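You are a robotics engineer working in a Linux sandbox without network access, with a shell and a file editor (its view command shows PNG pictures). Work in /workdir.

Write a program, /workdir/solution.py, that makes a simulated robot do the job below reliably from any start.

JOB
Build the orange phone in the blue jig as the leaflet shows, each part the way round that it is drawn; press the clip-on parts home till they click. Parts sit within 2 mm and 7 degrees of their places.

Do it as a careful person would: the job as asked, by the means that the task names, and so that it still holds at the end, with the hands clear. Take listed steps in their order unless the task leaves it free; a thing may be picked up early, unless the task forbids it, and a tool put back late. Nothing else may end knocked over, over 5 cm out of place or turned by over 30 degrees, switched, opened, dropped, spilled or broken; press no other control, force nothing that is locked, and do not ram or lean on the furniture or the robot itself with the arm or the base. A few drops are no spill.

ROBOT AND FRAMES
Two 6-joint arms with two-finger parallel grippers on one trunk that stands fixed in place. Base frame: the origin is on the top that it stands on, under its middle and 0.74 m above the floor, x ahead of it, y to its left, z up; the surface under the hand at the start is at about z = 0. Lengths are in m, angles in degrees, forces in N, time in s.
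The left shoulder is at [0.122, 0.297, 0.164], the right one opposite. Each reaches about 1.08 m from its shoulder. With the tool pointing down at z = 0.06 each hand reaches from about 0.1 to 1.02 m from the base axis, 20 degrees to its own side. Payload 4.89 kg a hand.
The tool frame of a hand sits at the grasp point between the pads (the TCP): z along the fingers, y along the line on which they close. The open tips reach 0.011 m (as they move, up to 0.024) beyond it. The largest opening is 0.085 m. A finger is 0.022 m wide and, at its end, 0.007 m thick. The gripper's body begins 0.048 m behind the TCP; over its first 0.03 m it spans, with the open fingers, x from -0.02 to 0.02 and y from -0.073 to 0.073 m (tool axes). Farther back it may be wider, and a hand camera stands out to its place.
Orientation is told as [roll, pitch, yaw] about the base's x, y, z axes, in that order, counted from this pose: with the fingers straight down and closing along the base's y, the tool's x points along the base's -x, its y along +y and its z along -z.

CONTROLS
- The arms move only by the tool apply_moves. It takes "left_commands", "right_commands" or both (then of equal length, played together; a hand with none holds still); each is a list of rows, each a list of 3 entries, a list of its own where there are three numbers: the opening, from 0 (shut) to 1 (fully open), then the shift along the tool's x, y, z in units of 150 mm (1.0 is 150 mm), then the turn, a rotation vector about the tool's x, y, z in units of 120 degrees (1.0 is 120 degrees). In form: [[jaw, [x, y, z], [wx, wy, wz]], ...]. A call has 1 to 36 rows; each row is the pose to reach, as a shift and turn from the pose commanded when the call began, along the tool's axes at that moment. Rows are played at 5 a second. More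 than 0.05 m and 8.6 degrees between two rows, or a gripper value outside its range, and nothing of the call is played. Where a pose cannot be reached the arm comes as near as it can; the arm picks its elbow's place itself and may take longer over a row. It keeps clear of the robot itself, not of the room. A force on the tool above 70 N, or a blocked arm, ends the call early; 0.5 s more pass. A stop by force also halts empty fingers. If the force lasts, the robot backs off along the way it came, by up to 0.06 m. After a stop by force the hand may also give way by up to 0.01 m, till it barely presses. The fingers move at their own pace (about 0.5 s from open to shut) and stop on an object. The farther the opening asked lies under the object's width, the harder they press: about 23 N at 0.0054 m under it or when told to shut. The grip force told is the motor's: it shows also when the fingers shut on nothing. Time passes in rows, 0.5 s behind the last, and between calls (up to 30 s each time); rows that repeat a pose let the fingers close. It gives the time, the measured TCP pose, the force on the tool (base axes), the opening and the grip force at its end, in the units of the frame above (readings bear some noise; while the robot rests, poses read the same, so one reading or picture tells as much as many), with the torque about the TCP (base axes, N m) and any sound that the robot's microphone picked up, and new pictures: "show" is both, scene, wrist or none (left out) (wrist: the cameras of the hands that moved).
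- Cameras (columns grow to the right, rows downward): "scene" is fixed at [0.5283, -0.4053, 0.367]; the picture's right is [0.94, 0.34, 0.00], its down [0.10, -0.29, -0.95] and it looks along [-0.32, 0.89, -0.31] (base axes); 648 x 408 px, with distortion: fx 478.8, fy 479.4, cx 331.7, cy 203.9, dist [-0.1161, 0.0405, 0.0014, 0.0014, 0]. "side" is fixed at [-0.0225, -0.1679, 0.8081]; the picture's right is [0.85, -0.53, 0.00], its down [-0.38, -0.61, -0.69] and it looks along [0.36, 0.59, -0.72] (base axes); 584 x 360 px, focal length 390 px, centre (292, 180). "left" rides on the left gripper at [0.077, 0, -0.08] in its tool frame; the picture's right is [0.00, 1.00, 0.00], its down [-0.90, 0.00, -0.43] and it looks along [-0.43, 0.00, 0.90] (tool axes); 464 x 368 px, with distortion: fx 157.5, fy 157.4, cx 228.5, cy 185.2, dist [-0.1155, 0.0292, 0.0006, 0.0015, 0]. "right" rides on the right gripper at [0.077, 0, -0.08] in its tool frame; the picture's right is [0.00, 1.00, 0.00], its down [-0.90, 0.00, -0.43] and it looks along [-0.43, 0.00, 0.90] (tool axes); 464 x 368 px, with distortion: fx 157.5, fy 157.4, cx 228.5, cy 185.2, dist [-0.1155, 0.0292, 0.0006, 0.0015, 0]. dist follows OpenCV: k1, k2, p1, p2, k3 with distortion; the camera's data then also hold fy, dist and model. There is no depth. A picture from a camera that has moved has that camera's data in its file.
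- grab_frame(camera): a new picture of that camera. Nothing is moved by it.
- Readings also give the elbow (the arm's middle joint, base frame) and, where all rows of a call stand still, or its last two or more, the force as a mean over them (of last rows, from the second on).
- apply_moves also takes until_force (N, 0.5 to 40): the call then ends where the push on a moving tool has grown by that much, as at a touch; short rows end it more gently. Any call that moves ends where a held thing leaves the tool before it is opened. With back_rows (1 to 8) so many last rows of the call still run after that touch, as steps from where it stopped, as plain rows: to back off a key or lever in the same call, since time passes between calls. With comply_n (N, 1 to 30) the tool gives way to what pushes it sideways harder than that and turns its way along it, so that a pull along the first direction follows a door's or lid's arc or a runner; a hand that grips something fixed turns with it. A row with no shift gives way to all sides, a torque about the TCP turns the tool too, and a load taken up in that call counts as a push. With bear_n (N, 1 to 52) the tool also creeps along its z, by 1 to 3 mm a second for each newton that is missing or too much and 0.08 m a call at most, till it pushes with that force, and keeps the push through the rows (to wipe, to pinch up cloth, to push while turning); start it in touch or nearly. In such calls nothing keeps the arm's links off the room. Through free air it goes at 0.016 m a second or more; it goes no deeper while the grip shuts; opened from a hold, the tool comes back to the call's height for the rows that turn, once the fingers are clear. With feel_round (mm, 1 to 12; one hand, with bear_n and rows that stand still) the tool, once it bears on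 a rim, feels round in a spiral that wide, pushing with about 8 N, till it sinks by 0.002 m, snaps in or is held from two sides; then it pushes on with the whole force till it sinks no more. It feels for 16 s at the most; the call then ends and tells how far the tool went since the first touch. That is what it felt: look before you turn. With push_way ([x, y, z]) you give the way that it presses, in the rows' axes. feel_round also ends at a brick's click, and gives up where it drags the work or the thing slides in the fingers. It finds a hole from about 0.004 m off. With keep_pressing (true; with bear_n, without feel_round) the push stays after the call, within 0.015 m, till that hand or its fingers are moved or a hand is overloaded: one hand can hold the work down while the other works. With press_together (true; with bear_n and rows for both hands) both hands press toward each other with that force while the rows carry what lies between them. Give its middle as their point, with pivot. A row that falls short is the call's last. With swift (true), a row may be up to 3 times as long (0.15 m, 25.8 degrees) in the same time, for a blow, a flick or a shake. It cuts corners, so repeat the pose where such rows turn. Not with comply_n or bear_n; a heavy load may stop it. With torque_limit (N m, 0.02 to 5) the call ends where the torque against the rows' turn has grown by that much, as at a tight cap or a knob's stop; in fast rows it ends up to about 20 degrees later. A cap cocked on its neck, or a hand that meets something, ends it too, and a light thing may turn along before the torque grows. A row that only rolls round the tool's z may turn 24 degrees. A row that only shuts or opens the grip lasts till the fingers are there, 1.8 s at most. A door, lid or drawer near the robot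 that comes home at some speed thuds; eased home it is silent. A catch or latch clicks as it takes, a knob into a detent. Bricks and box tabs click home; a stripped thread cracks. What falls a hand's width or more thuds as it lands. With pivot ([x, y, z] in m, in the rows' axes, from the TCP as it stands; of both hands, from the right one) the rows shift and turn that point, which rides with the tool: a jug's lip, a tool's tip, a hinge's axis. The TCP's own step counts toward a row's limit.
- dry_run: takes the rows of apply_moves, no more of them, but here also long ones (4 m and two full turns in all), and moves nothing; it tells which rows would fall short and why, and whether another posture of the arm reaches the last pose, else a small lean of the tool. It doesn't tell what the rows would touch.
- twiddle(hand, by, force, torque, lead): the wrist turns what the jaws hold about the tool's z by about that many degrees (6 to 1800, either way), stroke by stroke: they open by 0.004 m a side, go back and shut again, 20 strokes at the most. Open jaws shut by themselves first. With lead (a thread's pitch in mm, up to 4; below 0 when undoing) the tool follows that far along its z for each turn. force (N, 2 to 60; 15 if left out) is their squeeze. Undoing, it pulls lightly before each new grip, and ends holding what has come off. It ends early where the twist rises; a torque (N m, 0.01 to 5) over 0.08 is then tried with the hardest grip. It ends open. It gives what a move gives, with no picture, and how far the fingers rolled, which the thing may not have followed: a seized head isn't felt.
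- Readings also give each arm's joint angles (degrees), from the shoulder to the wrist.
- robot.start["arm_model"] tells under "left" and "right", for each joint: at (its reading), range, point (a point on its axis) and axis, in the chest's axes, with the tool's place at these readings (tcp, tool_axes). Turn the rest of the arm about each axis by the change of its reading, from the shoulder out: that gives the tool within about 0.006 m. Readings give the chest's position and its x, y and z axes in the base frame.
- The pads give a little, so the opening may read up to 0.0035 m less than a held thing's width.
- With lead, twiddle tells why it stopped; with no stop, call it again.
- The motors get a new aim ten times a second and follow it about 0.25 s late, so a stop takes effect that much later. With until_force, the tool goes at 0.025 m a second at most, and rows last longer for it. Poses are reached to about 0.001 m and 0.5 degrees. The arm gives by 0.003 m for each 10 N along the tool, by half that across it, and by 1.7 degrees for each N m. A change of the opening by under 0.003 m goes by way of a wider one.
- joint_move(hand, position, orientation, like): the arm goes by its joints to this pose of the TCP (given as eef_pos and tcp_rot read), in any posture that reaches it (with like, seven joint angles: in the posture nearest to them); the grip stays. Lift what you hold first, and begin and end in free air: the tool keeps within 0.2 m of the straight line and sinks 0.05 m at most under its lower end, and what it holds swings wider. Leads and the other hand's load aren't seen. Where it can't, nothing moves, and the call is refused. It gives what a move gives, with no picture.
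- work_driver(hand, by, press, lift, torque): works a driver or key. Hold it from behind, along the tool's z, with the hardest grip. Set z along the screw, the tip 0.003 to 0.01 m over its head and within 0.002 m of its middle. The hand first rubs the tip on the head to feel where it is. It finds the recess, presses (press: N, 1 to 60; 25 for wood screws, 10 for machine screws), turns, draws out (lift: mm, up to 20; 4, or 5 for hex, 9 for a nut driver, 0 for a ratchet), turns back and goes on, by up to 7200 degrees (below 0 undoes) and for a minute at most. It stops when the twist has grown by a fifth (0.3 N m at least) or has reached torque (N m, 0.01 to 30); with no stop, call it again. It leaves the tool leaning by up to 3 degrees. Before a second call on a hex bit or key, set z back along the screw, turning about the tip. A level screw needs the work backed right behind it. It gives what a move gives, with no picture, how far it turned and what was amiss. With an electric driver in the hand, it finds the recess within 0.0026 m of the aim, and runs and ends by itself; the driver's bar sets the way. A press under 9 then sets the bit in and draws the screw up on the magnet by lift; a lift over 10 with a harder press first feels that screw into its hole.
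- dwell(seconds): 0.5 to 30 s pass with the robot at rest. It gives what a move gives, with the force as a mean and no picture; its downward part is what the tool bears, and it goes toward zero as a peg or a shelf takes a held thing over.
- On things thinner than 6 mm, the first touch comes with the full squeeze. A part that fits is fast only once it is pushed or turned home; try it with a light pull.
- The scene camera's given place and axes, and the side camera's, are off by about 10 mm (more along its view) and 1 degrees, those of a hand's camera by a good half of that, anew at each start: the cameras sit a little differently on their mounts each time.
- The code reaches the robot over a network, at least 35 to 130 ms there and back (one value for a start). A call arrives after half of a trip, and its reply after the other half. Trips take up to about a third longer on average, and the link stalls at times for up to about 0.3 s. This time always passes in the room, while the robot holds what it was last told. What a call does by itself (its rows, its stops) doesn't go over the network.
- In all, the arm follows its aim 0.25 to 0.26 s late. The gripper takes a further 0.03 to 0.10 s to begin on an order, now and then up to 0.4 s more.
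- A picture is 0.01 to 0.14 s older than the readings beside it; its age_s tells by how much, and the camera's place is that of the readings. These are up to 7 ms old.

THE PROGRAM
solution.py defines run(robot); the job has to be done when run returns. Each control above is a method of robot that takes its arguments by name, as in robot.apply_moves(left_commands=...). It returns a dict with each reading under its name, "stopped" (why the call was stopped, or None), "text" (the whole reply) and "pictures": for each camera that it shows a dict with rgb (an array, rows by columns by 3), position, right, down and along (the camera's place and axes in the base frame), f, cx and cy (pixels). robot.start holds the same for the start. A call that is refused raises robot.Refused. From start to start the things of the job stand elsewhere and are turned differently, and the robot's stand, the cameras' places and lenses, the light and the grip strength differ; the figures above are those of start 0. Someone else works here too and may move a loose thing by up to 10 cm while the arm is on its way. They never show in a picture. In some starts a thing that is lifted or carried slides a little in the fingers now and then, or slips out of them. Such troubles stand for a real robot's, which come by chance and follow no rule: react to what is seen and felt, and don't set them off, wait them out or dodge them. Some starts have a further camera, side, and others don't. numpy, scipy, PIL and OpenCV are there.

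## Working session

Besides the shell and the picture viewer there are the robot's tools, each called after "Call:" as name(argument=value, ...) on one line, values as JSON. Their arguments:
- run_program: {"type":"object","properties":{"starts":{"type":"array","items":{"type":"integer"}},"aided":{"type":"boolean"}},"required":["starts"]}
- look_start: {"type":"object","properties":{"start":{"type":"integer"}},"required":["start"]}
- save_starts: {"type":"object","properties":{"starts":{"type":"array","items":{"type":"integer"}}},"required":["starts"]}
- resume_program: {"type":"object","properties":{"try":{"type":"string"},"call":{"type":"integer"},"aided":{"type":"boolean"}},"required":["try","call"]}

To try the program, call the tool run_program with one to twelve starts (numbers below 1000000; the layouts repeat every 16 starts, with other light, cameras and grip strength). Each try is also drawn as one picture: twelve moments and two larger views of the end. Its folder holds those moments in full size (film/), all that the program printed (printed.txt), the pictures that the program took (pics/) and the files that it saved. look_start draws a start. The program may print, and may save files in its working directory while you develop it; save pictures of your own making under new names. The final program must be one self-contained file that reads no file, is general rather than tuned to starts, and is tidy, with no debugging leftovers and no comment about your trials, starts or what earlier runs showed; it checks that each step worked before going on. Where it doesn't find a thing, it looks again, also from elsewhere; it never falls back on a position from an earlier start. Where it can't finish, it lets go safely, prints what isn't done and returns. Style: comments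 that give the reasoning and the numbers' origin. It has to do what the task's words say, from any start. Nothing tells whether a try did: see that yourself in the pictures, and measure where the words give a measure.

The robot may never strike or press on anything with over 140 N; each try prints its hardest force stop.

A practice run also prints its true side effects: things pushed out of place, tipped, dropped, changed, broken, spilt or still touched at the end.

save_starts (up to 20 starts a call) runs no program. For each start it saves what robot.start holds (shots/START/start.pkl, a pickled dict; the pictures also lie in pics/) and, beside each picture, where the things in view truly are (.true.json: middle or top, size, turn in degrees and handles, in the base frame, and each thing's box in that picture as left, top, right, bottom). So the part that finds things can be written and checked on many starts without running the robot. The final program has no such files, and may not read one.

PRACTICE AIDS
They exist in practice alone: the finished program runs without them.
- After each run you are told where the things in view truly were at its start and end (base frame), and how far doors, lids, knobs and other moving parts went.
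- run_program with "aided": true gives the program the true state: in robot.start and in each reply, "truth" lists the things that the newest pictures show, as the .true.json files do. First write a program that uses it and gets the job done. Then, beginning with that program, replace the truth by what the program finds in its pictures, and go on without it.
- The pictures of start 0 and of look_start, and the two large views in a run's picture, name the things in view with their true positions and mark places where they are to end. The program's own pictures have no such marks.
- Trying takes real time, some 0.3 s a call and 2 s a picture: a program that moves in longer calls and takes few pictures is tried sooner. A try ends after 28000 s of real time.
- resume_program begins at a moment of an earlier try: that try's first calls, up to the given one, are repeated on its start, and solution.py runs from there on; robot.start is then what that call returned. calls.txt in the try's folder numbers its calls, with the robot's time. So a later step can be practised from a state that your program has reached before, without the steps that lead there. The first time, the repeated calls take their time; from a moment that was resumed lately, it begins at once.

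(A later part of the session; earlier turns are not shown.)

```bash
cd /workdir && ls && wc -l src/* && cat build.sh && cat src/00_head.py src/10_view.py src/20_room.py
```

```text
__pycache__
ba0.py
base.py
build.sh
dev.py
devwrap.py
e_dry.py
e_grip.py
e_main.py
e_mech.py
e_roll.py
e_survey.py
e_thin.py
exp.py
fake.py
geo.py
jigs.pkl
leaf.py
leaf2.py
lib.py
models0.py
ortho0.py
pics
pos9.pkl
runs
shapefit.py
shots
solution.py
src
start0
truth_util.py
v
    79 src/00_head.py
   111 src/10_view.py
    62 src/20_room.py
   232 src/30_fit.py
   152 src/35_parts.py
    80 src/38_search.py
   215 src/40_kin.py
   250 src/50_rig.py
   122 src/60_grips.py
   257 src/70_find.py
   392 src/80_work.py
  1952 total
#!/bin/bash
# build.sh [extra files]: solution.py = src + extras;  build.sh final: src without the lines that end in #D
cd /workdir
if [ "$1" = final ]; then cat src/[0-9]*.py | grep -v '#D$' > solution.py; else cat src/[0-9]*.py "$@" > solution.py; fi
python3 -m py_compile solution.py
"""Builds the orange phone in the blue jig, part by part in the leaflet's order.

The hand cameras find the bench, the jig and each part by drawing its shape and comparing that with
their pictures. Whichever hand has the better reach takes the part, lets it down by feel, looks at it
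in its place and presses it home. Lengths are in m and angles in degrees, unless a comment says otherwise.
"""
from functools import cache, cached_property
from itertools import islice, product

import cv2
import numpy as np
from scipy.fft import irfft2, rfft2
from scipy.spatial.transform import Rotation

MM = 0.001
BOTH = (1, -1)
UP = np.array([0, 0, 1.0])


class Trouble(Exception):
    """A step did not work out; the message says what was seen or felt."""


def wrap(angle, period=360.0):
    """The angle (degrees) brought into -period/2 .. period/2."""
    return (angle + period / 2) % period - period / 2


def turn_z(angle):
    c, s = np.cos(np.radians(angle)), np.sin(np.radians(angle))
    return np.array([[c, -s, 0], [s, c, 0], [0, 0, 1.0]])


def turn_by(vector):
    """Rotation matrix of a rotation vector in degrees."""
    return cv2.Rodrigues(np.radians(np.asarray(vector, float)))[0]


def turn_of(matrix):
    """Rotation vector in degrees of a rotation matrix."""
    return Rotation.from_matrix(matrix).as_rotvec(degrees=True)


def yaw_of(matrix):
    return np.degrees(np.arctan2(matrix[1, 0], matrix[0, 0]))


def unit(vector):
    return vector / np.linalg.norm(vector, axis=-1, keepdims=True)


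class Frame:
    """A rigid placement: origin p (m) and axes R (columns)."""

    def __init__(self, p=(0, 0, 0), R=None):
        self.p = np.array(p, float)
        self.R = np.eye(3) if R is None else np.array(R, float)

    def __matmul__(self, other):
        return Frame(self.p + self.R @ other.p, self.R @ other.R)

    def __call__(self, points):
        return np.asarray(points, float) @ self.R.T + self.p

    def inverse(self):
        return Frame(-self.R.T @ self.p, self.R.T)

    def shifted(self, by):
        return Frame(self.p + by, self.R)

    @property
    def yaw(self):
        return yaw_of(self.R)

    @property
    def tilt(self):
        return np.degrees(np.arccos(min(1.0, abs(self.R[2, 2]))))


# ----------------------------------------------------------------------------------------------
# Pictures
# ----------------------------------------------------------------------------------------------
BENCH = np.array([85, 120, 92], np.float32)       # all pictures are scaled so that the bench has this colour


def tint(image):
    """Colour without brightness: log of red and of blue over green."""
    logs = np.log(image + 4.0)
    return logs[..., ::2] - logs[..., 1:2]


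def balanced(image):
    """The picture without its colour cast and exposure, judged by the green bench that shows in each."""
    pixels = cv2.resize(image, None, fx=0.25, fy=0.25, interpolation=cv2.INTER_AREA).reshape(-1, 3)
    tints = tint(pixels)
    green = (tints[:, 0] < -0.15) & (tints[:, 1] < -0.03) & (pixels[:, 1] > 30)
    return image * BENCH / np.median(pixels[green], 0) if green.sum() > 100 else image


class Mount:
    """Where a camera truly sits, relative to the place that its pictures state."""

    def __init__(self):
        self.error = Frame()
        self.known = False


class View:
    """One picture with its camera. Pictures of a hand's camera also know the tool and its opening."""

    def __init__(self, picture, mount, side=None, opening=0.085):
        self.image = balanced(np.asarray(picture["rgb"], np.float32))
        self.focal = np.array([picture["f"], picture.get("fy", picture["f"])])
        self.centre = np.array([picture["cx"], picture["cy"]])
        self.distortion = np.array(picture.get("dist", np.zeros(5)), float)
        u, _, vt = np.linalg.svd(np.array([picture["right"], picture["down"], picture["along"]]).T)
        self.stated = Frame(picture["position"], u @ vt)
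        self.mount, self.side, self.opening = mount, side, opening
        self.tool = self.stated @ STATED_CAMERA.inverse() if side else None
        self._free = None

    @property
    def camera(self):
        return self.stated @ self.mount.error

    def project(self, points, camera=None):
        """Pixels of points in the base frame; far off the picture for points outside the lens's field."""
        camera = camera or self.camera
        local = (points - camera.p) @ camera.R
        x, y = np.moveaxis(local[..., :2] / np.maximum(local[..., 2:], 1e-4), -1, 0)
        k1, k2, p1, p2, k3 = self.distortion
        r2 = np.minimum(x * x + y * y, 7.0)
        gain = 1 + r2 * (k1 + r2 * (k2 + r2 * k3))
        bent = np.stack([x * gain + 2 * p1 * x * y + p2 * (r2 + 2 * np.minimum(x * x, 7.0)),
                         y * gain + 2 * p2 * x * y + p1 * (r2 + 2 * np.minimum(y * y, 7.0))], -1)
        return np.clip(bent * self.focal + self.centre, -2000, 2000)

    @property
    def free(self):
        """1 where the picture shows the scene, 0 where the own gripper may hide it."""
        if self._free is None:
            self._free = np.ones(self.image.shape[:2], np.uint8)
            for corners in gripper_boxes(self.opening) if self.side else []:
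                outline = cv2.convexHull(self.project(self.tool(corners)).astype(np.float32))
                cv2.fillConvexPoly(self._free, (16 * outline).round().astype(np.int32), 0, shift=4)
            if not self.mount.known:        # the camera may sit 0.01 m off, which is 12 pixels at the fingers
                self._free = cv2.erode(self._free, np.ones((27, 27), np.uint8))
        return self._free

    def plan(self, frame, size, step):
        """The picture as seen square-on to a frame's xy plane, and where it is valid.

        The result is centred on the frame; rows run along its x, columns along its y.
        """
        x, y = np.meshgrid(*[(np.arange(n) - (n - 1) / 2) * step for n in size], indexing="ij")
        pixels = self.project(frame(np.stack([x, y, 0 * x], -1))).astype(np.float32)
        image = cv2.remap(self.image, pixels, None, cv2.INTER_LINEAR, borderMode=cv2.BORDER_REPLICATE)
        return image, cv2.remap(self.free, pixels, None, cv2.INTER_NEAREST) > 0

    def grain(self, point):
        """The size in m of a pixel on a level surface at this point; large where it is not shown."""
        pixels = self.project(np.asarray(point) + [[0, 0, 0], [MM, 0, 0], [0, MM, 0]])
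        column, row = pixels[0].round().astype(int)
        height, width = self.free.shape
        if not (3 <= row < height - 3 and 3 <= column < width - 3 and self.free[row, column]):
            return 1.0
        return MM / np.linalg.svd(pixels[1:] - pixels[0])[1][1]


# The hand camera as the task states it: its place on the tool, and its right, down and along.
STATED_CAMERA = Frame([0.077, 0, -0.08], np.array([[0, 1, 0], [-0.9025, 0, -0.4307], [-0.4307, 0, 0.9025]]).T)


def fingertip(opening):
    """How far the tips reach beyond the TCP: the linkage swings them on an arc (measured by touch)."""
    return np.interp(opening, [0, 0.01, 0.017, 0.026, 0.034, 0.043, 0.051, 0.061, 0.069, 0.085],
                     [0.0238, 0.0243, 0.0241, 0.0237, 0.0231, 0.0221, 0.0208, 0.0186, 0.0163, 0.011])


def gripper_boxes(opening):
    """Corners (tool axes) of convex pieces that cover the fingers, their linkage and the body."""
    tip, pad = fingertip(opening), opening / 2
    pieces = [[(0.0115, pad, pad + 0.009, tip), (0.0115, pad, pad + 0.011, tip - 0.038)],
              [(0.009, pad + 0.004, pad + 0.016, tip - 0.004), (0.009, pad + 0.004, pad + 0.022, tip - 0.038)],
              [(0.015, pad + 0.001, pad + 0.03, tip - 0.034), (0.02, 0.004, 0.075, -0.06)]]
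    boxes = [np.array([[sx * x, sy * y, z] for x, y0, y1, z in piece for y in (y0, y1) for sx in (1, -1)])
             for piece in pieces for sy in (1, -1)]
    return boxes + [np.array([[x, y, z] for x in (-0.02, 0.02) for y in (-0.04, 0.04) for z in (-0.048, -0.08)])]


# ----------------------------------------------------------------------------------------------
# The room: walls and the leaflet, from where the green bench top ends
# ----------------------------------------------------------------------------------------------
def bench_maps(views, frame, size, step):
    """Per cell of the bench plane: in how many views it is green, and in how many it shows at all."""
    green, seen = np.zeros(size, np.float32), np.zeros(size, np.float32)
    for view in views:
        image, valid = view.plan(frame, size, step)
        tints = tint(cv2.GaussianBlur(image, (0, 0), 0.7))
        likely = valid & (tints[..., 0] < -0.15) & (tints[..., 1] < -0.03)
        if likely.sum() > 200:
            bench = np.median(tints[likely], 0)
            green += valid & (np.linalg.norm(tints - bench, axis=-1) < 0.42 * np.linalg.norm(bench))
            seen += valid
    return green, seen


def bench_end(bench, other):
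    """The row of a map at which a wall stands, square to the robot: a long straight border with little
    bench beyond it. Some there may be, since the bench's light tints a wall green in places."""
    border = (bench[:-3] & other[3:]).sum(1)
    beyond = bench.sum() - np.cumsum(bench.sum(1))[:-3]
    return np.argmax(border - beyond / 30)


def survey_room(room, views, doubt):
    """Puts the side wall, the back wall and the leaflet into the room, each grown by doubt (m)."""
    step, size, middle = 0.004, (240, 560), np.array([0.42, 0.15, 0.0])
    green, seen = bench_maps(views, Frame(middle), size, step)
    x, y = [middle[i] + (np.arange(size[i]) - (size[i] - 1) / 2) * step for i in (0, 1)]
    bench = cv2.morphologyEx((green > 0).astype(np.uint8), cv2.MORPH_OPEN, np.ones((3, 3), np.uint8)) > 0
    other = ~bench & (seen > 0)
    side_wall, back_wall = y[bench_end(bench.T, other.T)], x[bench_end(bench, other)]
    room.put("side wall", Frame([0, side_wall - doubt, 0]), [((0, -1, 0), (0, 0, 0))])
    room.put("back wall", Frame([back_wall - doubt, 0, 0]), [((-1, 0, 0), (0, 0, 0))])

    # The leaflet is an A3 sheet leaning back at 60 degrees on a foot 0.19 m deep. No view shows green
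    # within that footprint, and some show green right round it.
    width, depth = 0.42, 0.19
    evidence = np.where(green > 0, 1.0, np.where(seen > 0, -1.0, 0.0)).astype(np.float32)
    u, v = np.meshgrid(np.arange(-12, 48) * step, np.arange(-66, 67) * step, indexing="ij")
    best = (-np.inf,)
    for yaw in np.arange(-10, 10.1, 0.5):
        a, b, _ = np.moveaxis(np.stack([u, v, 0 * u], -1) @ turn_z(yaw), -1, 0)
        outside = np.maximum(-a, abs(b) - width / 2)
        weights = np.where(outside < -0.016, -0.2, np.where(outside < 0.016, np.clip(outside / step, -1, 1), 0))
        scores = cv2.matchTemplate(evidence, (weights * (a < depth - 0.03)).astype(np.float32), cv2.TM_CCORR)
        scores[x[12:][:len(scores)] > back_wall - depth + 0.03] = -np.inf
        scores[x[12:][:len(scores)] < back_wall - depth - 0.12] = -np.inf
        scores[:, y[66:][:scores.shape[1]] > side_wall - width / 2] = -np.inf
        scores[:, y[66:][:scores.shape[1]] < side_wall - 1.0] = -np.inf
        row, column = np.unravel_index(scores.argmax(), scores.shape)
        if scores[row, column] > best[0]:
            best = (scores[row, column], Frame([x[row + 12], y[column + 66], 0], turn_z(yaw)))
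    leaflet = best[1]
    slope = [((-0.866, 0, 0.5), (-doubt, 0, 0)), ((0, 0, 1), (0, 0, 0.26 + doubt))]
    room.put("leaflet", leaflet, slope + [((0, s, 0), (0, s * (width / 2 + doubt), 0)) for s in (1, -1)])
    # Another job's leaflet stands farther right, over 0.5 m on.
    room.put("next leaflet", Frame(leaflet.p - [0.03, 0.65, 0]), slope + [((0, 1, 0), (0, 0, 0))])
    return side_wall, back_wall, leaflet
```

```bash
cd /workdir && cat src/30_fit.py src/35_parts.py
```

```text
# ----------------------------------------------------------------------------------------------
# Shapes, and fitting them to pictures
# ----------------------------------------------------------------------------------------------
# Typical colours of top faces in balanced pictures.
PALETTE = dict(
    ground=(0, 0, 0), black=(39, 42, 38), glass=(32, 35, 32), plate=(80, 90, 84), post=(38, 42, 40), grey=(84, 91, 83),
    white=(160, 171, 152), steel=(155, 163, 143), gold=(170, 155, 85), brass=(165, 148, 72), copper=(155, 100, 52),
    red=(125, 47, 36), orange=(170, 97, 38), rust=(108, 55, 18), yellow=(158, 143, 50), cream=(180, 182, 138),
    green=(48, 116, 77), board=(38, 80, 48), teal=(48, 85, 82), blue=(45, 82, 115), navy=(50, 70, 100),
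    azure=(47, 84, 130), purple=(72, 52, 92), slate=(48, 54, 52), lens=(32, 34, 48), ring=(32, 36, 35), leg=(22, 28, 24), hole=(35, 38, 31),
    text=(77, 112, 106))
METALS = ("steel", "brass", "copper", "gold")
GLARE = (170, 180, 158)     # seen from straight above, metal shines up to this white
BRIGHTNESS = (0.6, 1.6)     # a face in shade or with a sheen has this share of its typical brightness
# Brightness, red against green, blue against both. Gloss and shade hardly change hue, so it counts more.
COLOUR_AXES = np.array([[0.33, 0.33, 0.33], [2.5, -2.5, 0], [-1.25, -1.25, 2.5]], np.float32).T


def box(x, y, length, width, corner=0.0):
    """Outline (mm) of a rectangle about x, y with rounded corners."""
    angles = np.radians([q * 90 + a for q in range(4) for a in ((0, 22.5, 45, 67.5, 90) if corner else (45,))])
    signs = np.repeat([[1, 1], [-1, 1], [-1, -1], [1, -1]], len(angles) // 4, 0)
    return [x, y] + signs * [length / 2 - corner, width / 2 - corner] + corner * np.c_[np.cos(angles), np.sin(angles)]


def disc(x, y, diameter):
    angles = np.radians(np.arange(0, 360, 15))
    return [x, y] + diameter / 2 * np.c_[np.cos(angles), np.sin(angles)]


def solid(outline, bottom, top, colour, foot=None):
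    """A convex block between two heights (mm); foot is its outline at the bottom, if that differs."""
    rings = [np.c_[ring, np.full(len(ring), z)] * MM for ring, z in ((outline, top), (outline if foot is None else foot, bottom))]
    return [(*rings, colour)]


def mark(outline, height, colour):
    """A flat print, or a hole, on a face."""
    return solid(outline, height + 0.01, height + 0.01, colour)


class Shape:
    """Blocks in a part's own axes: x along the phone to its bottom end, z up from the part's foot.

    level is the height (mm) of the face that shows most; sag is how far the foot hangs below a pedestal.
    """

    FINE = 3            # samples per cell and axis when drawing
    SIDE_SHADE = 0.6    # upright faces get about this share of a top face's light

    def __init__(self, level, *solids, sag=0.0):
        self.level, self.sag, self.face = level * MM, sag * MM, UP
        self.solids = sorted(sum(solids, []), key=lambda s: s[0][0, 2])
        self.colours = ["ground"] + sorted({colour for _, _, colour in self.solids})
        self.points = np.vstack([ring for top, foot, _ in self.solids for ring in (top, foot)])
        self.reach = np.linalg.norm(self.points[:, :2], axis=1).max()
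        self.height = self.points[:, 2].max()
        paint = np.array([PALETTE[colour] for colour in self.colours], np.float32)
        metal = np.isin(self.colours, METALS)[:, None]
        self.paints = [paint]
        if metal.any() and self.reach < 0.013:      # on the larger things metal is a small share
            self.paints.append(np.where(metal, np.minimum(1.3 * paint + 55, GLARE), paint).astype(np.float32))

    def tumbled(self, turn):
        """The shape as it lies after this rotation, with its lowest point at z = 0."""
        turned = self.points @ turn.T
        place, solids = Frame([*-(turned.min(0) + turned.max(0))[:2] / 2, -turned[:, 2].min()], turn), []
        for top, foot, colour in self.solids:
            corners = place(np.vstack([top, foot]))
            upper = corners[corners[:, 2] > corners[:, 2].max() - 0.3 * np.ptp(corners[:, 2]) - 1e-9]
            solids.append((upper[cv2.convexHull(np.float32(upper[:, :2] / MM), returnPoints=False)[:, 0]], corners, colour))
        widest = max((top for top, _, _ in solids), key=lambda top: cv2.contourArea(np.float32(top[:, :2] / MM)))
        shape = Shape(widest[:, 2].max() / MM, solids)
        shape.solids, shape.face = solids, turn @ UP
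        return shape

    def cast(self, points, eye):
        """Where the rays from the eye through these points meet the level."""
        return eye[:2] + (points[:, :2] - eye[:2]) * (eye[2] - self.level) / np.maximum(eye[2] - points[:, 2:], MM)

    def lettered(self, shares):
        """The share of each cell that is not to be compared: text differs by maker, a lens by the lamp in it."""
        return shares @ np.isin(self.colours, ("text", "lens")).astype(np.float32)

    def draw(self, eye, middle, size, step):
        """Each colour's share of each cell of a plan (as View.plan gives it), seen from the eye."""
        canvas = np.zeros(np.multiply(size, self.FINE), np.uint8)
        origin = (np.array(canvas.shape) - 1) / 2
        for top, foot, colour in self.solids[::1 if eye @ self.face > 0 else -1]:      # the farthest first
            rings = [((self.cast(ring, eye) - middle) * self.FINE / step + origin)[:, ::-1] for ring in (top, foot)]
            # Filling includes the outline's own samples, so it is drawn in by half a sample.
            rings = [((r - 0.5 * np.sign(np.round(r - r.mean(0), 3))) * 16).round().astype(np.int32) for r in rings]
            index = 2 * self.colours.index(colour)
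            if foot[:, 2].min() < top[0, 2]:
                cv2.fillConvexPoly(canvas, cv2.convexHull(np.vstack(rings)), index + 1, shift=4)
            cv2.fillConvexPoly(canvas, rings[0], index, shift=4)
        rows, columns = np.ogrid[:canvas.shape[0], :canvas.shape[1]]
        count = 2 * len(self.colours)
        cells = (rows // self.FINE * size[1] + columns // self.FINE) * count + canvas
        shares = np.bincount(cells.ravel(), minlength=size[0] * size[1] * count).reshape(*size, count)
        shares = shares.astype(np.float32) / self.FINE ** 2
        return shares[..., ::2] + self.SIDE_SHADE * shares[..., 1::2]


def blur(image, sigma):
    return cv2.GaussianBlur(image, (0, 0), sigma).reshape(image.shape)


class Comparison:
    """A shape drawn at a pose and compared with a view.

    Each colour's value is solved for, and only detail of about the size soft (m) or a pixel is
    compared, so light, colour cast, gloss and soft shadows hardly matter. Gives the normal equations
    (weight, pull) for a small shift and turn of the shape about its origin in the base's axes.
    """

    def __init__(self, view, shape, pose, soft=0.0):
        eye = pose.inverse()(view.camera.p)
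        pixel = np.linalg.norm(eye - [0, 0, shape.level]) / view.focal[0]
        smooth = np.hypot(0.6 * pixel, soft)
        sigma = step = np.hypot(0.45 * pixel, smooth)       # the camera's own blur is about 0.45 pixels
        outline = shape.cast(shape.points, eye)
        low, high = outline.min(0) - 5 * sigma, outline.max(0) + 5 * sigma
        middle, size = (low + high) / 2, np.minimum((high - low) / step, 900).astype(int) + 1
        fine = 1 if step < 1.2 * pixel else 3
        image, valid = view.plan(pose @ Frame([*middle, shape.level]), fine * size, step / fine)
        centres = np.s_[fine // 2::fine, fine // 2::fine]
        image, valid = blur(image, fine * smooth / step)[centres].copy(), valid[centres]
        shares = blur(shape.draw(eye, middle, size, step), 0.96)
        clear = cv2.erode(valid.astype(np.float32), np.ones((3, 3), np.uint8))[..., None]
        clear[shape.lettered(shares) > 0.25] = 0
        valid = (clear[..., 0] > 0) & (blur(shares[..., 0], 1.5) < 0.995)
        self.weight, self.pull, self.explained = np.zeros((6, 6)), np.zeros(6), 0.0
        self.shape, self.shares, self.colours = shape, shares[valid], image[valid] @ COLOUR_AXES
        if valid.sum() < 40:
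            return
        means = (shares[valid] ** 3).T @ image[valid] / ((shares[valid] ** 3).sum(0)[:, None] + 1e-9)
        detail, layers = [a - 0.9 * blur(a * clear, 2.5) / (blur(clear, 2.5) + 1e-4) for a in (image, shares)]
        seen, drawn = detail[valid], layers[valid]
        trust = np.ones((len(seen), 1), np.float32)
        for _ in range(2):
            ridge = 0.15 * np.eye(len(means))
            colours = np.linalg.solve(drawn.T @ (drawn * trust) + ridge, drawn.T @ (seen * trust) + ridge @ means)
            miss = seen - drawn @ colours.astype(np.float32)
            energy = np.zeros(size, np.float32)
            energy[valid] = (miss ** 2).sum(1)
            # Glints, neighbours and hard shadows leave large misses; those places count less.
            scale = 2 * energy[valid].mean() + 3.0
            trust = 1 / (1 + blur(energy, 1.0)[valid][:, None] / scale)
        predicted = layers @ colours.astype(np.float32)
        slopes = [cv2.Sobel(predicted, cv2.CV_32F, dx, 1 - dx, ksize=1)[valid] / (2 * step) for dx in (0, 1)]
        x, y = ((np.argwhere(valid) - (size - 1) / 2) * step + middle).T
        z, one, nil = shape.level + 0 * x, 1 + 0 * x, 0 * x
        rise = np.stack([nil, nil, one, y, -x, nil], 1) / (eye[2] - shape.level)
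        motion = [np.stack([one, nil, nil, nil, z, -y], 1) + rise * (x - eye[0])[:, None],
                  np.stack([nil, one, nil, -z, nil, x], 1) + rise * (y - eye[1])[:, None]]
        # Neighbouring cells share their errors, so about ten of them count as one measurement.
        trust = trust[:, 0] / (10 * np.sum(trust * miss ** 2) / trust.sum() + 10)
        for slope, moves in zip(slopes, motion):
            self.pull -= moves.T @ (trust * (slope * miss).sum(1))
            for other_slope, other_moves in zip(slopes, motion):
                self.weight += moves.T @ (other_moves * (trust * (slope * other_slope).sum(1))[:, None])
        axes = np.kron(np.eye(2), pose.R)
        self.weight, self.pull = axes @ self.weight @ axes.T, axes @ self.pull
        self.explained = 1 - np.sum(miss ** 2) / np.sum((seen - seen.mean(0)) ** 2)

    @property
    def likeness(self):
        """Like explained, but in the shape's usual colours: only the ground's and the brightness are free."""
        if not self.explained:
            return 0.0
        misses = []
        for paint in self.shape.paints:
            terms = np.dstack([self.shares[:, :1, None] * np.eye(3), self.shares @ paint @ COLOUR_AXES])
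            amounts = np.linalg.lstsq(terms.reshape(-1, 4), self.colours.ravel(), rcond=None)[0]
            amounts[3] = np.clip(amounts[3], *BRIGHTNESS)
            misses.append(np.sum((terms @ amounts - self.colours) ** 2))
        return 1 - min(misses) / np.sum((self.colours - self.colours.mean(0)) ** 2)


def nudged(pose, change):
    """A pose shifted and turned about its origin by a six-vector (m, radians; base axes)."""
    return Frame(pose.p + change[:3], turn_by(np.degrees(change[3:])) @ pose.R)


def offset(pose, reference):
    return np.r_[pose.p - reference.p, np.radians(turn_of(pose.R @ reference.R.T))]


SOFTS = (1.2 * MM, 0.6 * MM, 0.0)     # blurred pictures pull from farther off, sharp ones tell most


def fit(views, shape, guess, free, softs=SOFTS):
    """The pose at which the shape agrees best with the views, and the last comparisons.

    free names what may change, in the guess's own axes: x, y, z for shifts and X, Y, Z for turns.
    """
    moves = np.kron(np.eye(2), guess.R)[:, ["xyzXYZ".index(name) for name in free]]
    # A weak pull (5 mm, 10 degrees) toward the guess keeps in place what the pictures do not tell.
    prior = np.diag(1 / np.repeat([5 * MM, np.radians(10)], 3) ** 2)
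    pose = guess
    for soft in softs:
        for _ in range(6):
            compared = [Comparison(view, shape, pose, soft) for view in views]
            weight = prior + sum(c.weight for c in compared)
            pull = sum(c.pull for c in compared) - prior @ offset(pose, guess)
            change = moves @ np.linalg.solve(moves.T @ weight @ moves, moves.T @ pull)
            moved = np.linalg.norm(change[:3]) + shape.reach * np.linalg.norm(change[3:])
            pose = nudged(pose, change * min(1.0, (2 * soft + MM) / (moved + 1e-9)))
            if moved < 0.03 * MM + 0.15 * soft:
                break
    return pose, compared


def calibrate(views, shape, pose):
    """Finds a hand camera's mount, and the place and yaw of a shape lying level, from views of it."""
    mount = views[0].mount
    for soft in np.repeat([6, 3, 1.2, 0.0], 5) * MM:
        weight, pull = np.diag(1 / np.repeat([0.02, 0.05, 0.05], 3) ** 2), np.zeros(9)
        for view in views:
            # To a picture, moving the camera is the same as moving the shape the other way.
            camera, moves = view.camera, np.zeros((6, 9))
            moves[:3, :3] = moves[3:, 3:6] = -camera.R
            moves[:3, 3:6] = -np.cross(camera.R.T, pose.p - camera.p).T
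            moves[0, 6] = moves[1, 7] = moves[5, 8] = 1
            compared = Comparison(view, shape, pose, soft)
            weight += moves.T @ compared.weight @ moves
            pull += moves.T @ compared.pull
        change = np.linalg.solve(weight, pull)
        mount.error = mount.error @ nudged(Frame(), change[:6])
        pose = nudged(pose, np.r_[change[6:8], 0, 0, 0, change[8]])
    return pose, [Comparison(view, shape, pose).explained for view in views]
# ----------------------------------------------------------------------------------------------
# The jig and the parts. All sizes are in mm, measured in close pictures of the hand cameras.
# ----------------------------------------------------------------------------------------------
CORNERS = [(i, j) for i in BOTH for j in BOTH]


def rim(outline, bottom, top, colour="black", closed=True):
    """The thin walls round a pocket. They lean outward, so they funnel a part in."""
    walls = []
    for a, b in zip(outline[:None if closed else -1], np.roll(outline, -1, 0)):
        out = unit(np.array([b[1] - a[1], a[0] - b[0]]))
        foot = np.array([a, b, b + 0.7 * out, a + 0.7 * out])
        walls += solid(foot + 0.45 * out, bottom, top, colour, foot)
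    return walls


def block(length, width, height, colour, *details):
    return Shape(height, solid(box(0, 0, length, width), 0, height, colour), *details)


def bracket(length, *details):
    """A thin plate on two legs."""
    legs = [solid(box(0, s * 27.5, length - 2, 1), 0, 8, "leg") for s in BOTH]
    return Shape(8.8, *legs, solid(box(0, 0, length, 56.7), 8, 8.8, "black"), *details)


JIG_PAD = 15.8
JIG = Shape(
    7.9, solid(box(0, 0, 198, 111, 6), 0, 7.9, "blue"), mark(np.array([[-82, 10], [-96.3, 0], [-82, -10]]), 7.9, "red"),
    solid(box(0, 0, 133, 49), 7.9, JIG_PAD, "black"), mark(box(0, -46, 108, 8), 7.9, "text"),
    *[solid(disc(91 * i, 47 * j, 6.3), 7.9, 9, "steel") + solid(box(60.5 * i, 33.5 * j, 18, 4), 7.9, 20.7, "white")
      + solid(box(71.5 * i, 22.2 * j, 4, 18), 7.9, 20.7, "white") for i, j in CORNERS])

PLATE, POSTS, BOARD = 3.3, 5.0, 6.2         # heights of the frame's floor, its posts and the boards' faces
FRAME = Shape(
    PLATE, solid(box(0, 0, 138, 62, 5), 0, 1.6, "glass"), solid(box(0, 0, 133.7, 57.8, 4), 1.6, PLATE, "plate"),
    mark(np.array([[-32.5, -2], [-39.7, -7], [-32.5, -12]]), PLATE, "red"),
    *[rim(outline, PLATE, 5.3) for outline in (box(-57.5, -17, 13.6, 9.6), box(-58.5, 0, 9.6, 13.6), box(-58.5, 17, 10.6, 10.6),
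                                               box(54, 16.5, 17.6, 17.6), disc(54, -19.5, 11.6))],
    *[rim(([17, 0] + [i, j] * np.array([[24.3, 17.3], [24.3, 26.3], [15.3, 26.3]]))[::i * j], PLATE, 5.3, closed=False)
      for i, j in CORNERS],
    *[solid(disc(x, y, 4.6), PLATE, POSTS, "post") for x, y in ((-45, 21), (-29.5, 0), (-14, -21), (48, 3), (60, 3))],
    *[solid(disc(x, y, 4.6), PLATE, POSTS, "gold") + solid(disc(x, y, 0.8), POSTS, 7.5, "gold", disc(x, y, 2))
      for x, y in ((-45, -21), (-14, 21), (48, -8), (60, -8))])

MAIN_BOARD = block(
    38.6, 52.8, 1.2, "board", *[mark(disc(15.3 * s, 20.7 * s, 2.7), 1.2, "hole") for s in BOTH],
    rim(box(-10.5, 16.5, 14.4, 14.4), 1.2, 3), rim(box(-10.5, 0, 11.4, 11.4), 1.2, 3),
    rim(box(8.5, -9.5, 14.2, 8.2), 1.2, 3, "steel"), solid(box(14.5, -21, 4, 8), 1.2, 2.5, "white"),
    *[mark(outline, 1.2, "gold") for outline in (box(-10.5, 16.5, 9, 3), box(-10.5, 0, 6, 3), box(8, 6.5, 18, 18),
                                                 box(-7.5, -16, 10, 12), *[box(x, -9.5, 1.2, 5) for x in (4.5, 8.5, 12.5)])],
    solid(box(8, 6.5, 16, 16), 1.2, 3, "black"), solid(box(-7.5, -16, 8, 10), 1.2, 3, "black"))

PORT_BOARD = block(
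    19.8, 17.6, 1.2, "navy", *[mark(disc(6 * s, -5, 2.8), 1.2, "hole") for s in BOTH],
    solid(box(-5.5, 3.1, 4, 8), 1.2, 2.5, "white"), solid(box(6.3, 3.1, 7.1, 8.6), 1.2, 4.3, "steel"))

LINK_STRIP = Shape(
    1.7, solid(np.array([[-10, -14.1], [10, 7.1], [10, 14.1], [-10, -7.1]]), 1, 1.7, "orange"),
    *[solid(box(20 * s, 10.6 * s, 20.3, 7), 1, 1.7, "orange") + solid(box(31.75 * s, 10.6 * s, 6, 9), 0, 2.2, "black")
      + mark(box(31.75 * s, 10.6 * s, 5, 7.4), 2.2, "steel") for s in BOTH], sag=1)

BACK_COVER = Shape(
    13.5, solid(box(0, 0, 138, 62, 5), 0, 13.5, "orange"), rim(box(-40, 8.25, 15.3, 33.4), 13.5, 14.9, "rust"),
    *[mark(disc(x, y, diameter), 13.5, "hole") for x, y, diameter in ((-40, 16.5, 9.8), (-40, 0, 8.6), (-20.5, 0, 13.8))],
    mark(box(24, 0, 44, 12), 13.5, "text"))


class Part:
    """A part and its place in the phone.

    place: x, y and the foot's height in the frame's axes. symmetry: the turn (degrees) after which it
    looks the same, 0 if round. sides: length, width and top of the faces that the pads can hold.
    presses: the spots (x, y, height) on which it is pressed home. clips: whether it clicks in.
    handles: where a thin part can be held when it lies flat (x, y, the tips' height, width, way of closing).
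    """

    def __init__(self, name, shape, place, symmetry, sides, presses=None, clips=False, handles=()):
        self.name, self.shape, self.symmetry, self.clips, self.handles = name, shape, symmetry, clips, handles
        self.place = Frame(np.array(place) * MM)
        self.sides = np.array(sides) * MM
        self.thin = self.sides[2] < 3 * MM      # the fingertips have to reach below its foot
        self.long = shape.reach > 0.02
        self.presses = np.array(presses) * MM if presses else np.array([[0, 0, shape.height]])

    @cached_property
    def tumbled(self):
        """The part as it may lie after a fall: face down, or on a side that is not too narrow to stand on."""
        ways = []
        for turn in ([180, 0, 0], [90, 0, 0], [0, 90, 0])[:1 if self.thin else 2 if self.symmetry < 180 else 3]:
            shape = self.shape.tumbled(turn_by(turn))
            sides = np.ptp(shape.points, axis=0) / MM
            if shape.reach < 0.036 and sides[2] < 5 * sides[:2].min():      # longer things do not turn over
                ways.append(Part(self.name, shape, (0, 0, 0), self.symmetry if turn[0] == 180 else 360, sides))
        return ways


def shield(length, width, colour, hole_x, hole_y):
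    return block(length, width, 3.9, colour, *[mark(disc(hole_x * i, hole_y * j, 1.15), 3.9, "black") for i, j in CORNERS])


# In the leaflet's order. Within a step, each part comes while the fingers still have room beside it.
PARTS = [
    Part("phone frame", FRAME, (0, 0, 0), 360, (138, 62, 1.6), [(10, 0, PLATE)],
         handles=[(x, 0, 1.2, 57.8, 90) for x in (0, -20, 20, -39, 39)]),
    Part("headphone jack", block(12.6, 8.6, 5, "red", *[mark(box(0, 2 * s, 9, 1.1), 5, "gold") for s in BOTH]),
         (-57.5, -17, PLATE), 180, (12.6, 8.6, 5)),
    Part("earpiece", block(8.6, 12.6, 5, "white", mark(box(0, 0, 4, 9, 1.7), 5, "grey")),
         (-58.5, 0, PLATE), 180, (8.6, 12.6, 5)),
    Part("selfie camera", block(9.6, 9.6, 4.7, "purple", solid(disc(0, 0, 6.5), 4.7, 4.9, "black")),
         (-58.5, 17, PLATE), 90, (9.6, 9.6, 4.7)),
    Part("vibration motor", Shape(4, solid(disc(0, 0, 10.6), 0, 4, "steel"), mark(disc(0, 0, 8.4), 4, "azure")),
         (54, -19.5, PLATE + 0.5), 0, (10.6, 10.6, 4)),
    Part("loudspeaker", block(16.6, 16.6, 5, "black", mark(disc(0, 0, 13), 5, "grey")),
         (54, 16.5, PLATE), 90, (16.6, 16.6, 5)),
    Part("main board", MAIN_BOARD, (-29.5, 0, POSTS), 360, (38.6, 52.8, 1.1), [(4, 0, 3)], handles=[(-10.5, 27, 1.2, 16.7, 0)]),
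    Part("port board", PORT_BOARD, (54, -3, POSTS), 360, (19.8, 99, 1.2), [(5, 3, 4.3)], handles=[(6.3, 3.1, 1.2, 8.6, 90)]),
    Part("wide camera", block(10.6, 10.6, 4.3, "brass", solid(disc(0, 0, 7.7), 4.3, 5.8, "black")),
         (-40, 0, BOARD), 90, (10.6, 10.6, 4.2), clips=True),
    Part("main camera", block(13.6, 13.6, 4.2, "black", solid(disc(0, 0, 9.4), 4.2, 5.7, "ring"), mark(disc(0, 0, 5.5), 5.7, "lens")),
         (-40, 16.5, BOARD), 90, (13.6, 13.6, 4.2), clips=True),
    Part("square shield", shield(17.7, 17.7, "steel", 4.5, 4.5), (-21.5, 6.5, BOARD), 90, (17.7, 17.7, 3.9), clips=True),
    Part("card reader", block(13.8, 7.9, 3.8, "yellow", mark(box(0, 0, 9, 4.9), 3.8, "steel")),
         (-21, -9.5, BOARD), 180, (13.8, 7.9, 3.8), clips=True),
    Part("copper shield", shield(9.8, 11.8, "copper", 2.5, 3), (-37, -16, BOARD), 180, (9.8, 11.8, 3.9), clips=True),
    Part("battery", block(47.4, 51.6, 5.3, "teal", mark(box(-19.6, 0, 7.1, 50.6), 5.3, "cream"),
                          mark(box(4, -1, 33.5, 41), 5.3, "text")),
         (17, 0, PLATE), 360, (47.4, 51.6, 5.3)),
    Part("link strip", LINK_STRIP, (16.75, -10.5, 7.6), 180, (69.5, 99, 2), [(31.75 * s, 10.6 * s, 2.2) for s in BOTH],
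         clips=True, handles=[(0, 0, 0, 69.5, 0), *[(31.75 * s, 10.6 * s, 0, 9, 90) for s in BOTH]]),
    Part("large bracket", bracket(38.7, mark(disc(-10.5, 16.5, 11.8), 8.8, "hole"), mark(disc(-10.5, 0, 10), 8.8, "hole"),
                                  mark(box(8, 21, 12, 3), 8.8, "gold"), mark(box(8, -19, 12, 8), 8.8, "gold"),
                                  rim(disc(8.9, 0, 12.5), 8.8, 10.3, "ring")),
         (-29.5, 0, PLATE), 360, (38.7, 56.7, 8.8), [(4, 0, 10.3)], clips=True),
    Part("small bracket", bracket(18.8, *[mark(box(0, 18 * s, 12, 6), 8.8, "gold") for s in BOTH]),
         (54, 0, PLATE), 180, (18.8, 56.7, 8.8), clips=True),
    Part("fingerprint reader", Shape(3.9, solid(disc(0, 0, 11.7), 0, 3.9, "green"), mark(disc(0, 0, 11.7), 3.9, "steel"),
                                     mark(disc(0, 0, 9.4), 3.91, "green")),
         (-20.6, 0, PLATE + 8.8), 0, (11.7, 11.7, 3.9)),
    Part("back cover", BACK_COVER, (0, 0, 2.5), 360, (138, 62, 13.5), [(0, 0, 13.5)], clips=True),
    Part("camera cover", Shape(3.9, solid(box(0, 0, 14.7, 32.6, 2), 0, 3.9, "slate"),
                               *[mark(disc(0, 8.2 * s, 8.6), 3.9, "ring") + mark(disc(0, 8.2 * s, 5.5), 3.91, "lens") for s in BOTH]),
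         (-40, 8.25, 16), 180, (14.7, 32.6, 3.9), clips=True),
]


def assembly(parts):
    """The shape of these parts in their places."""
    solids = [(part.place(top), part.place(foot), colour) for part in parts for top, foot, colour in part.shape.solids]
    return Shape(POSTS, solids)
```

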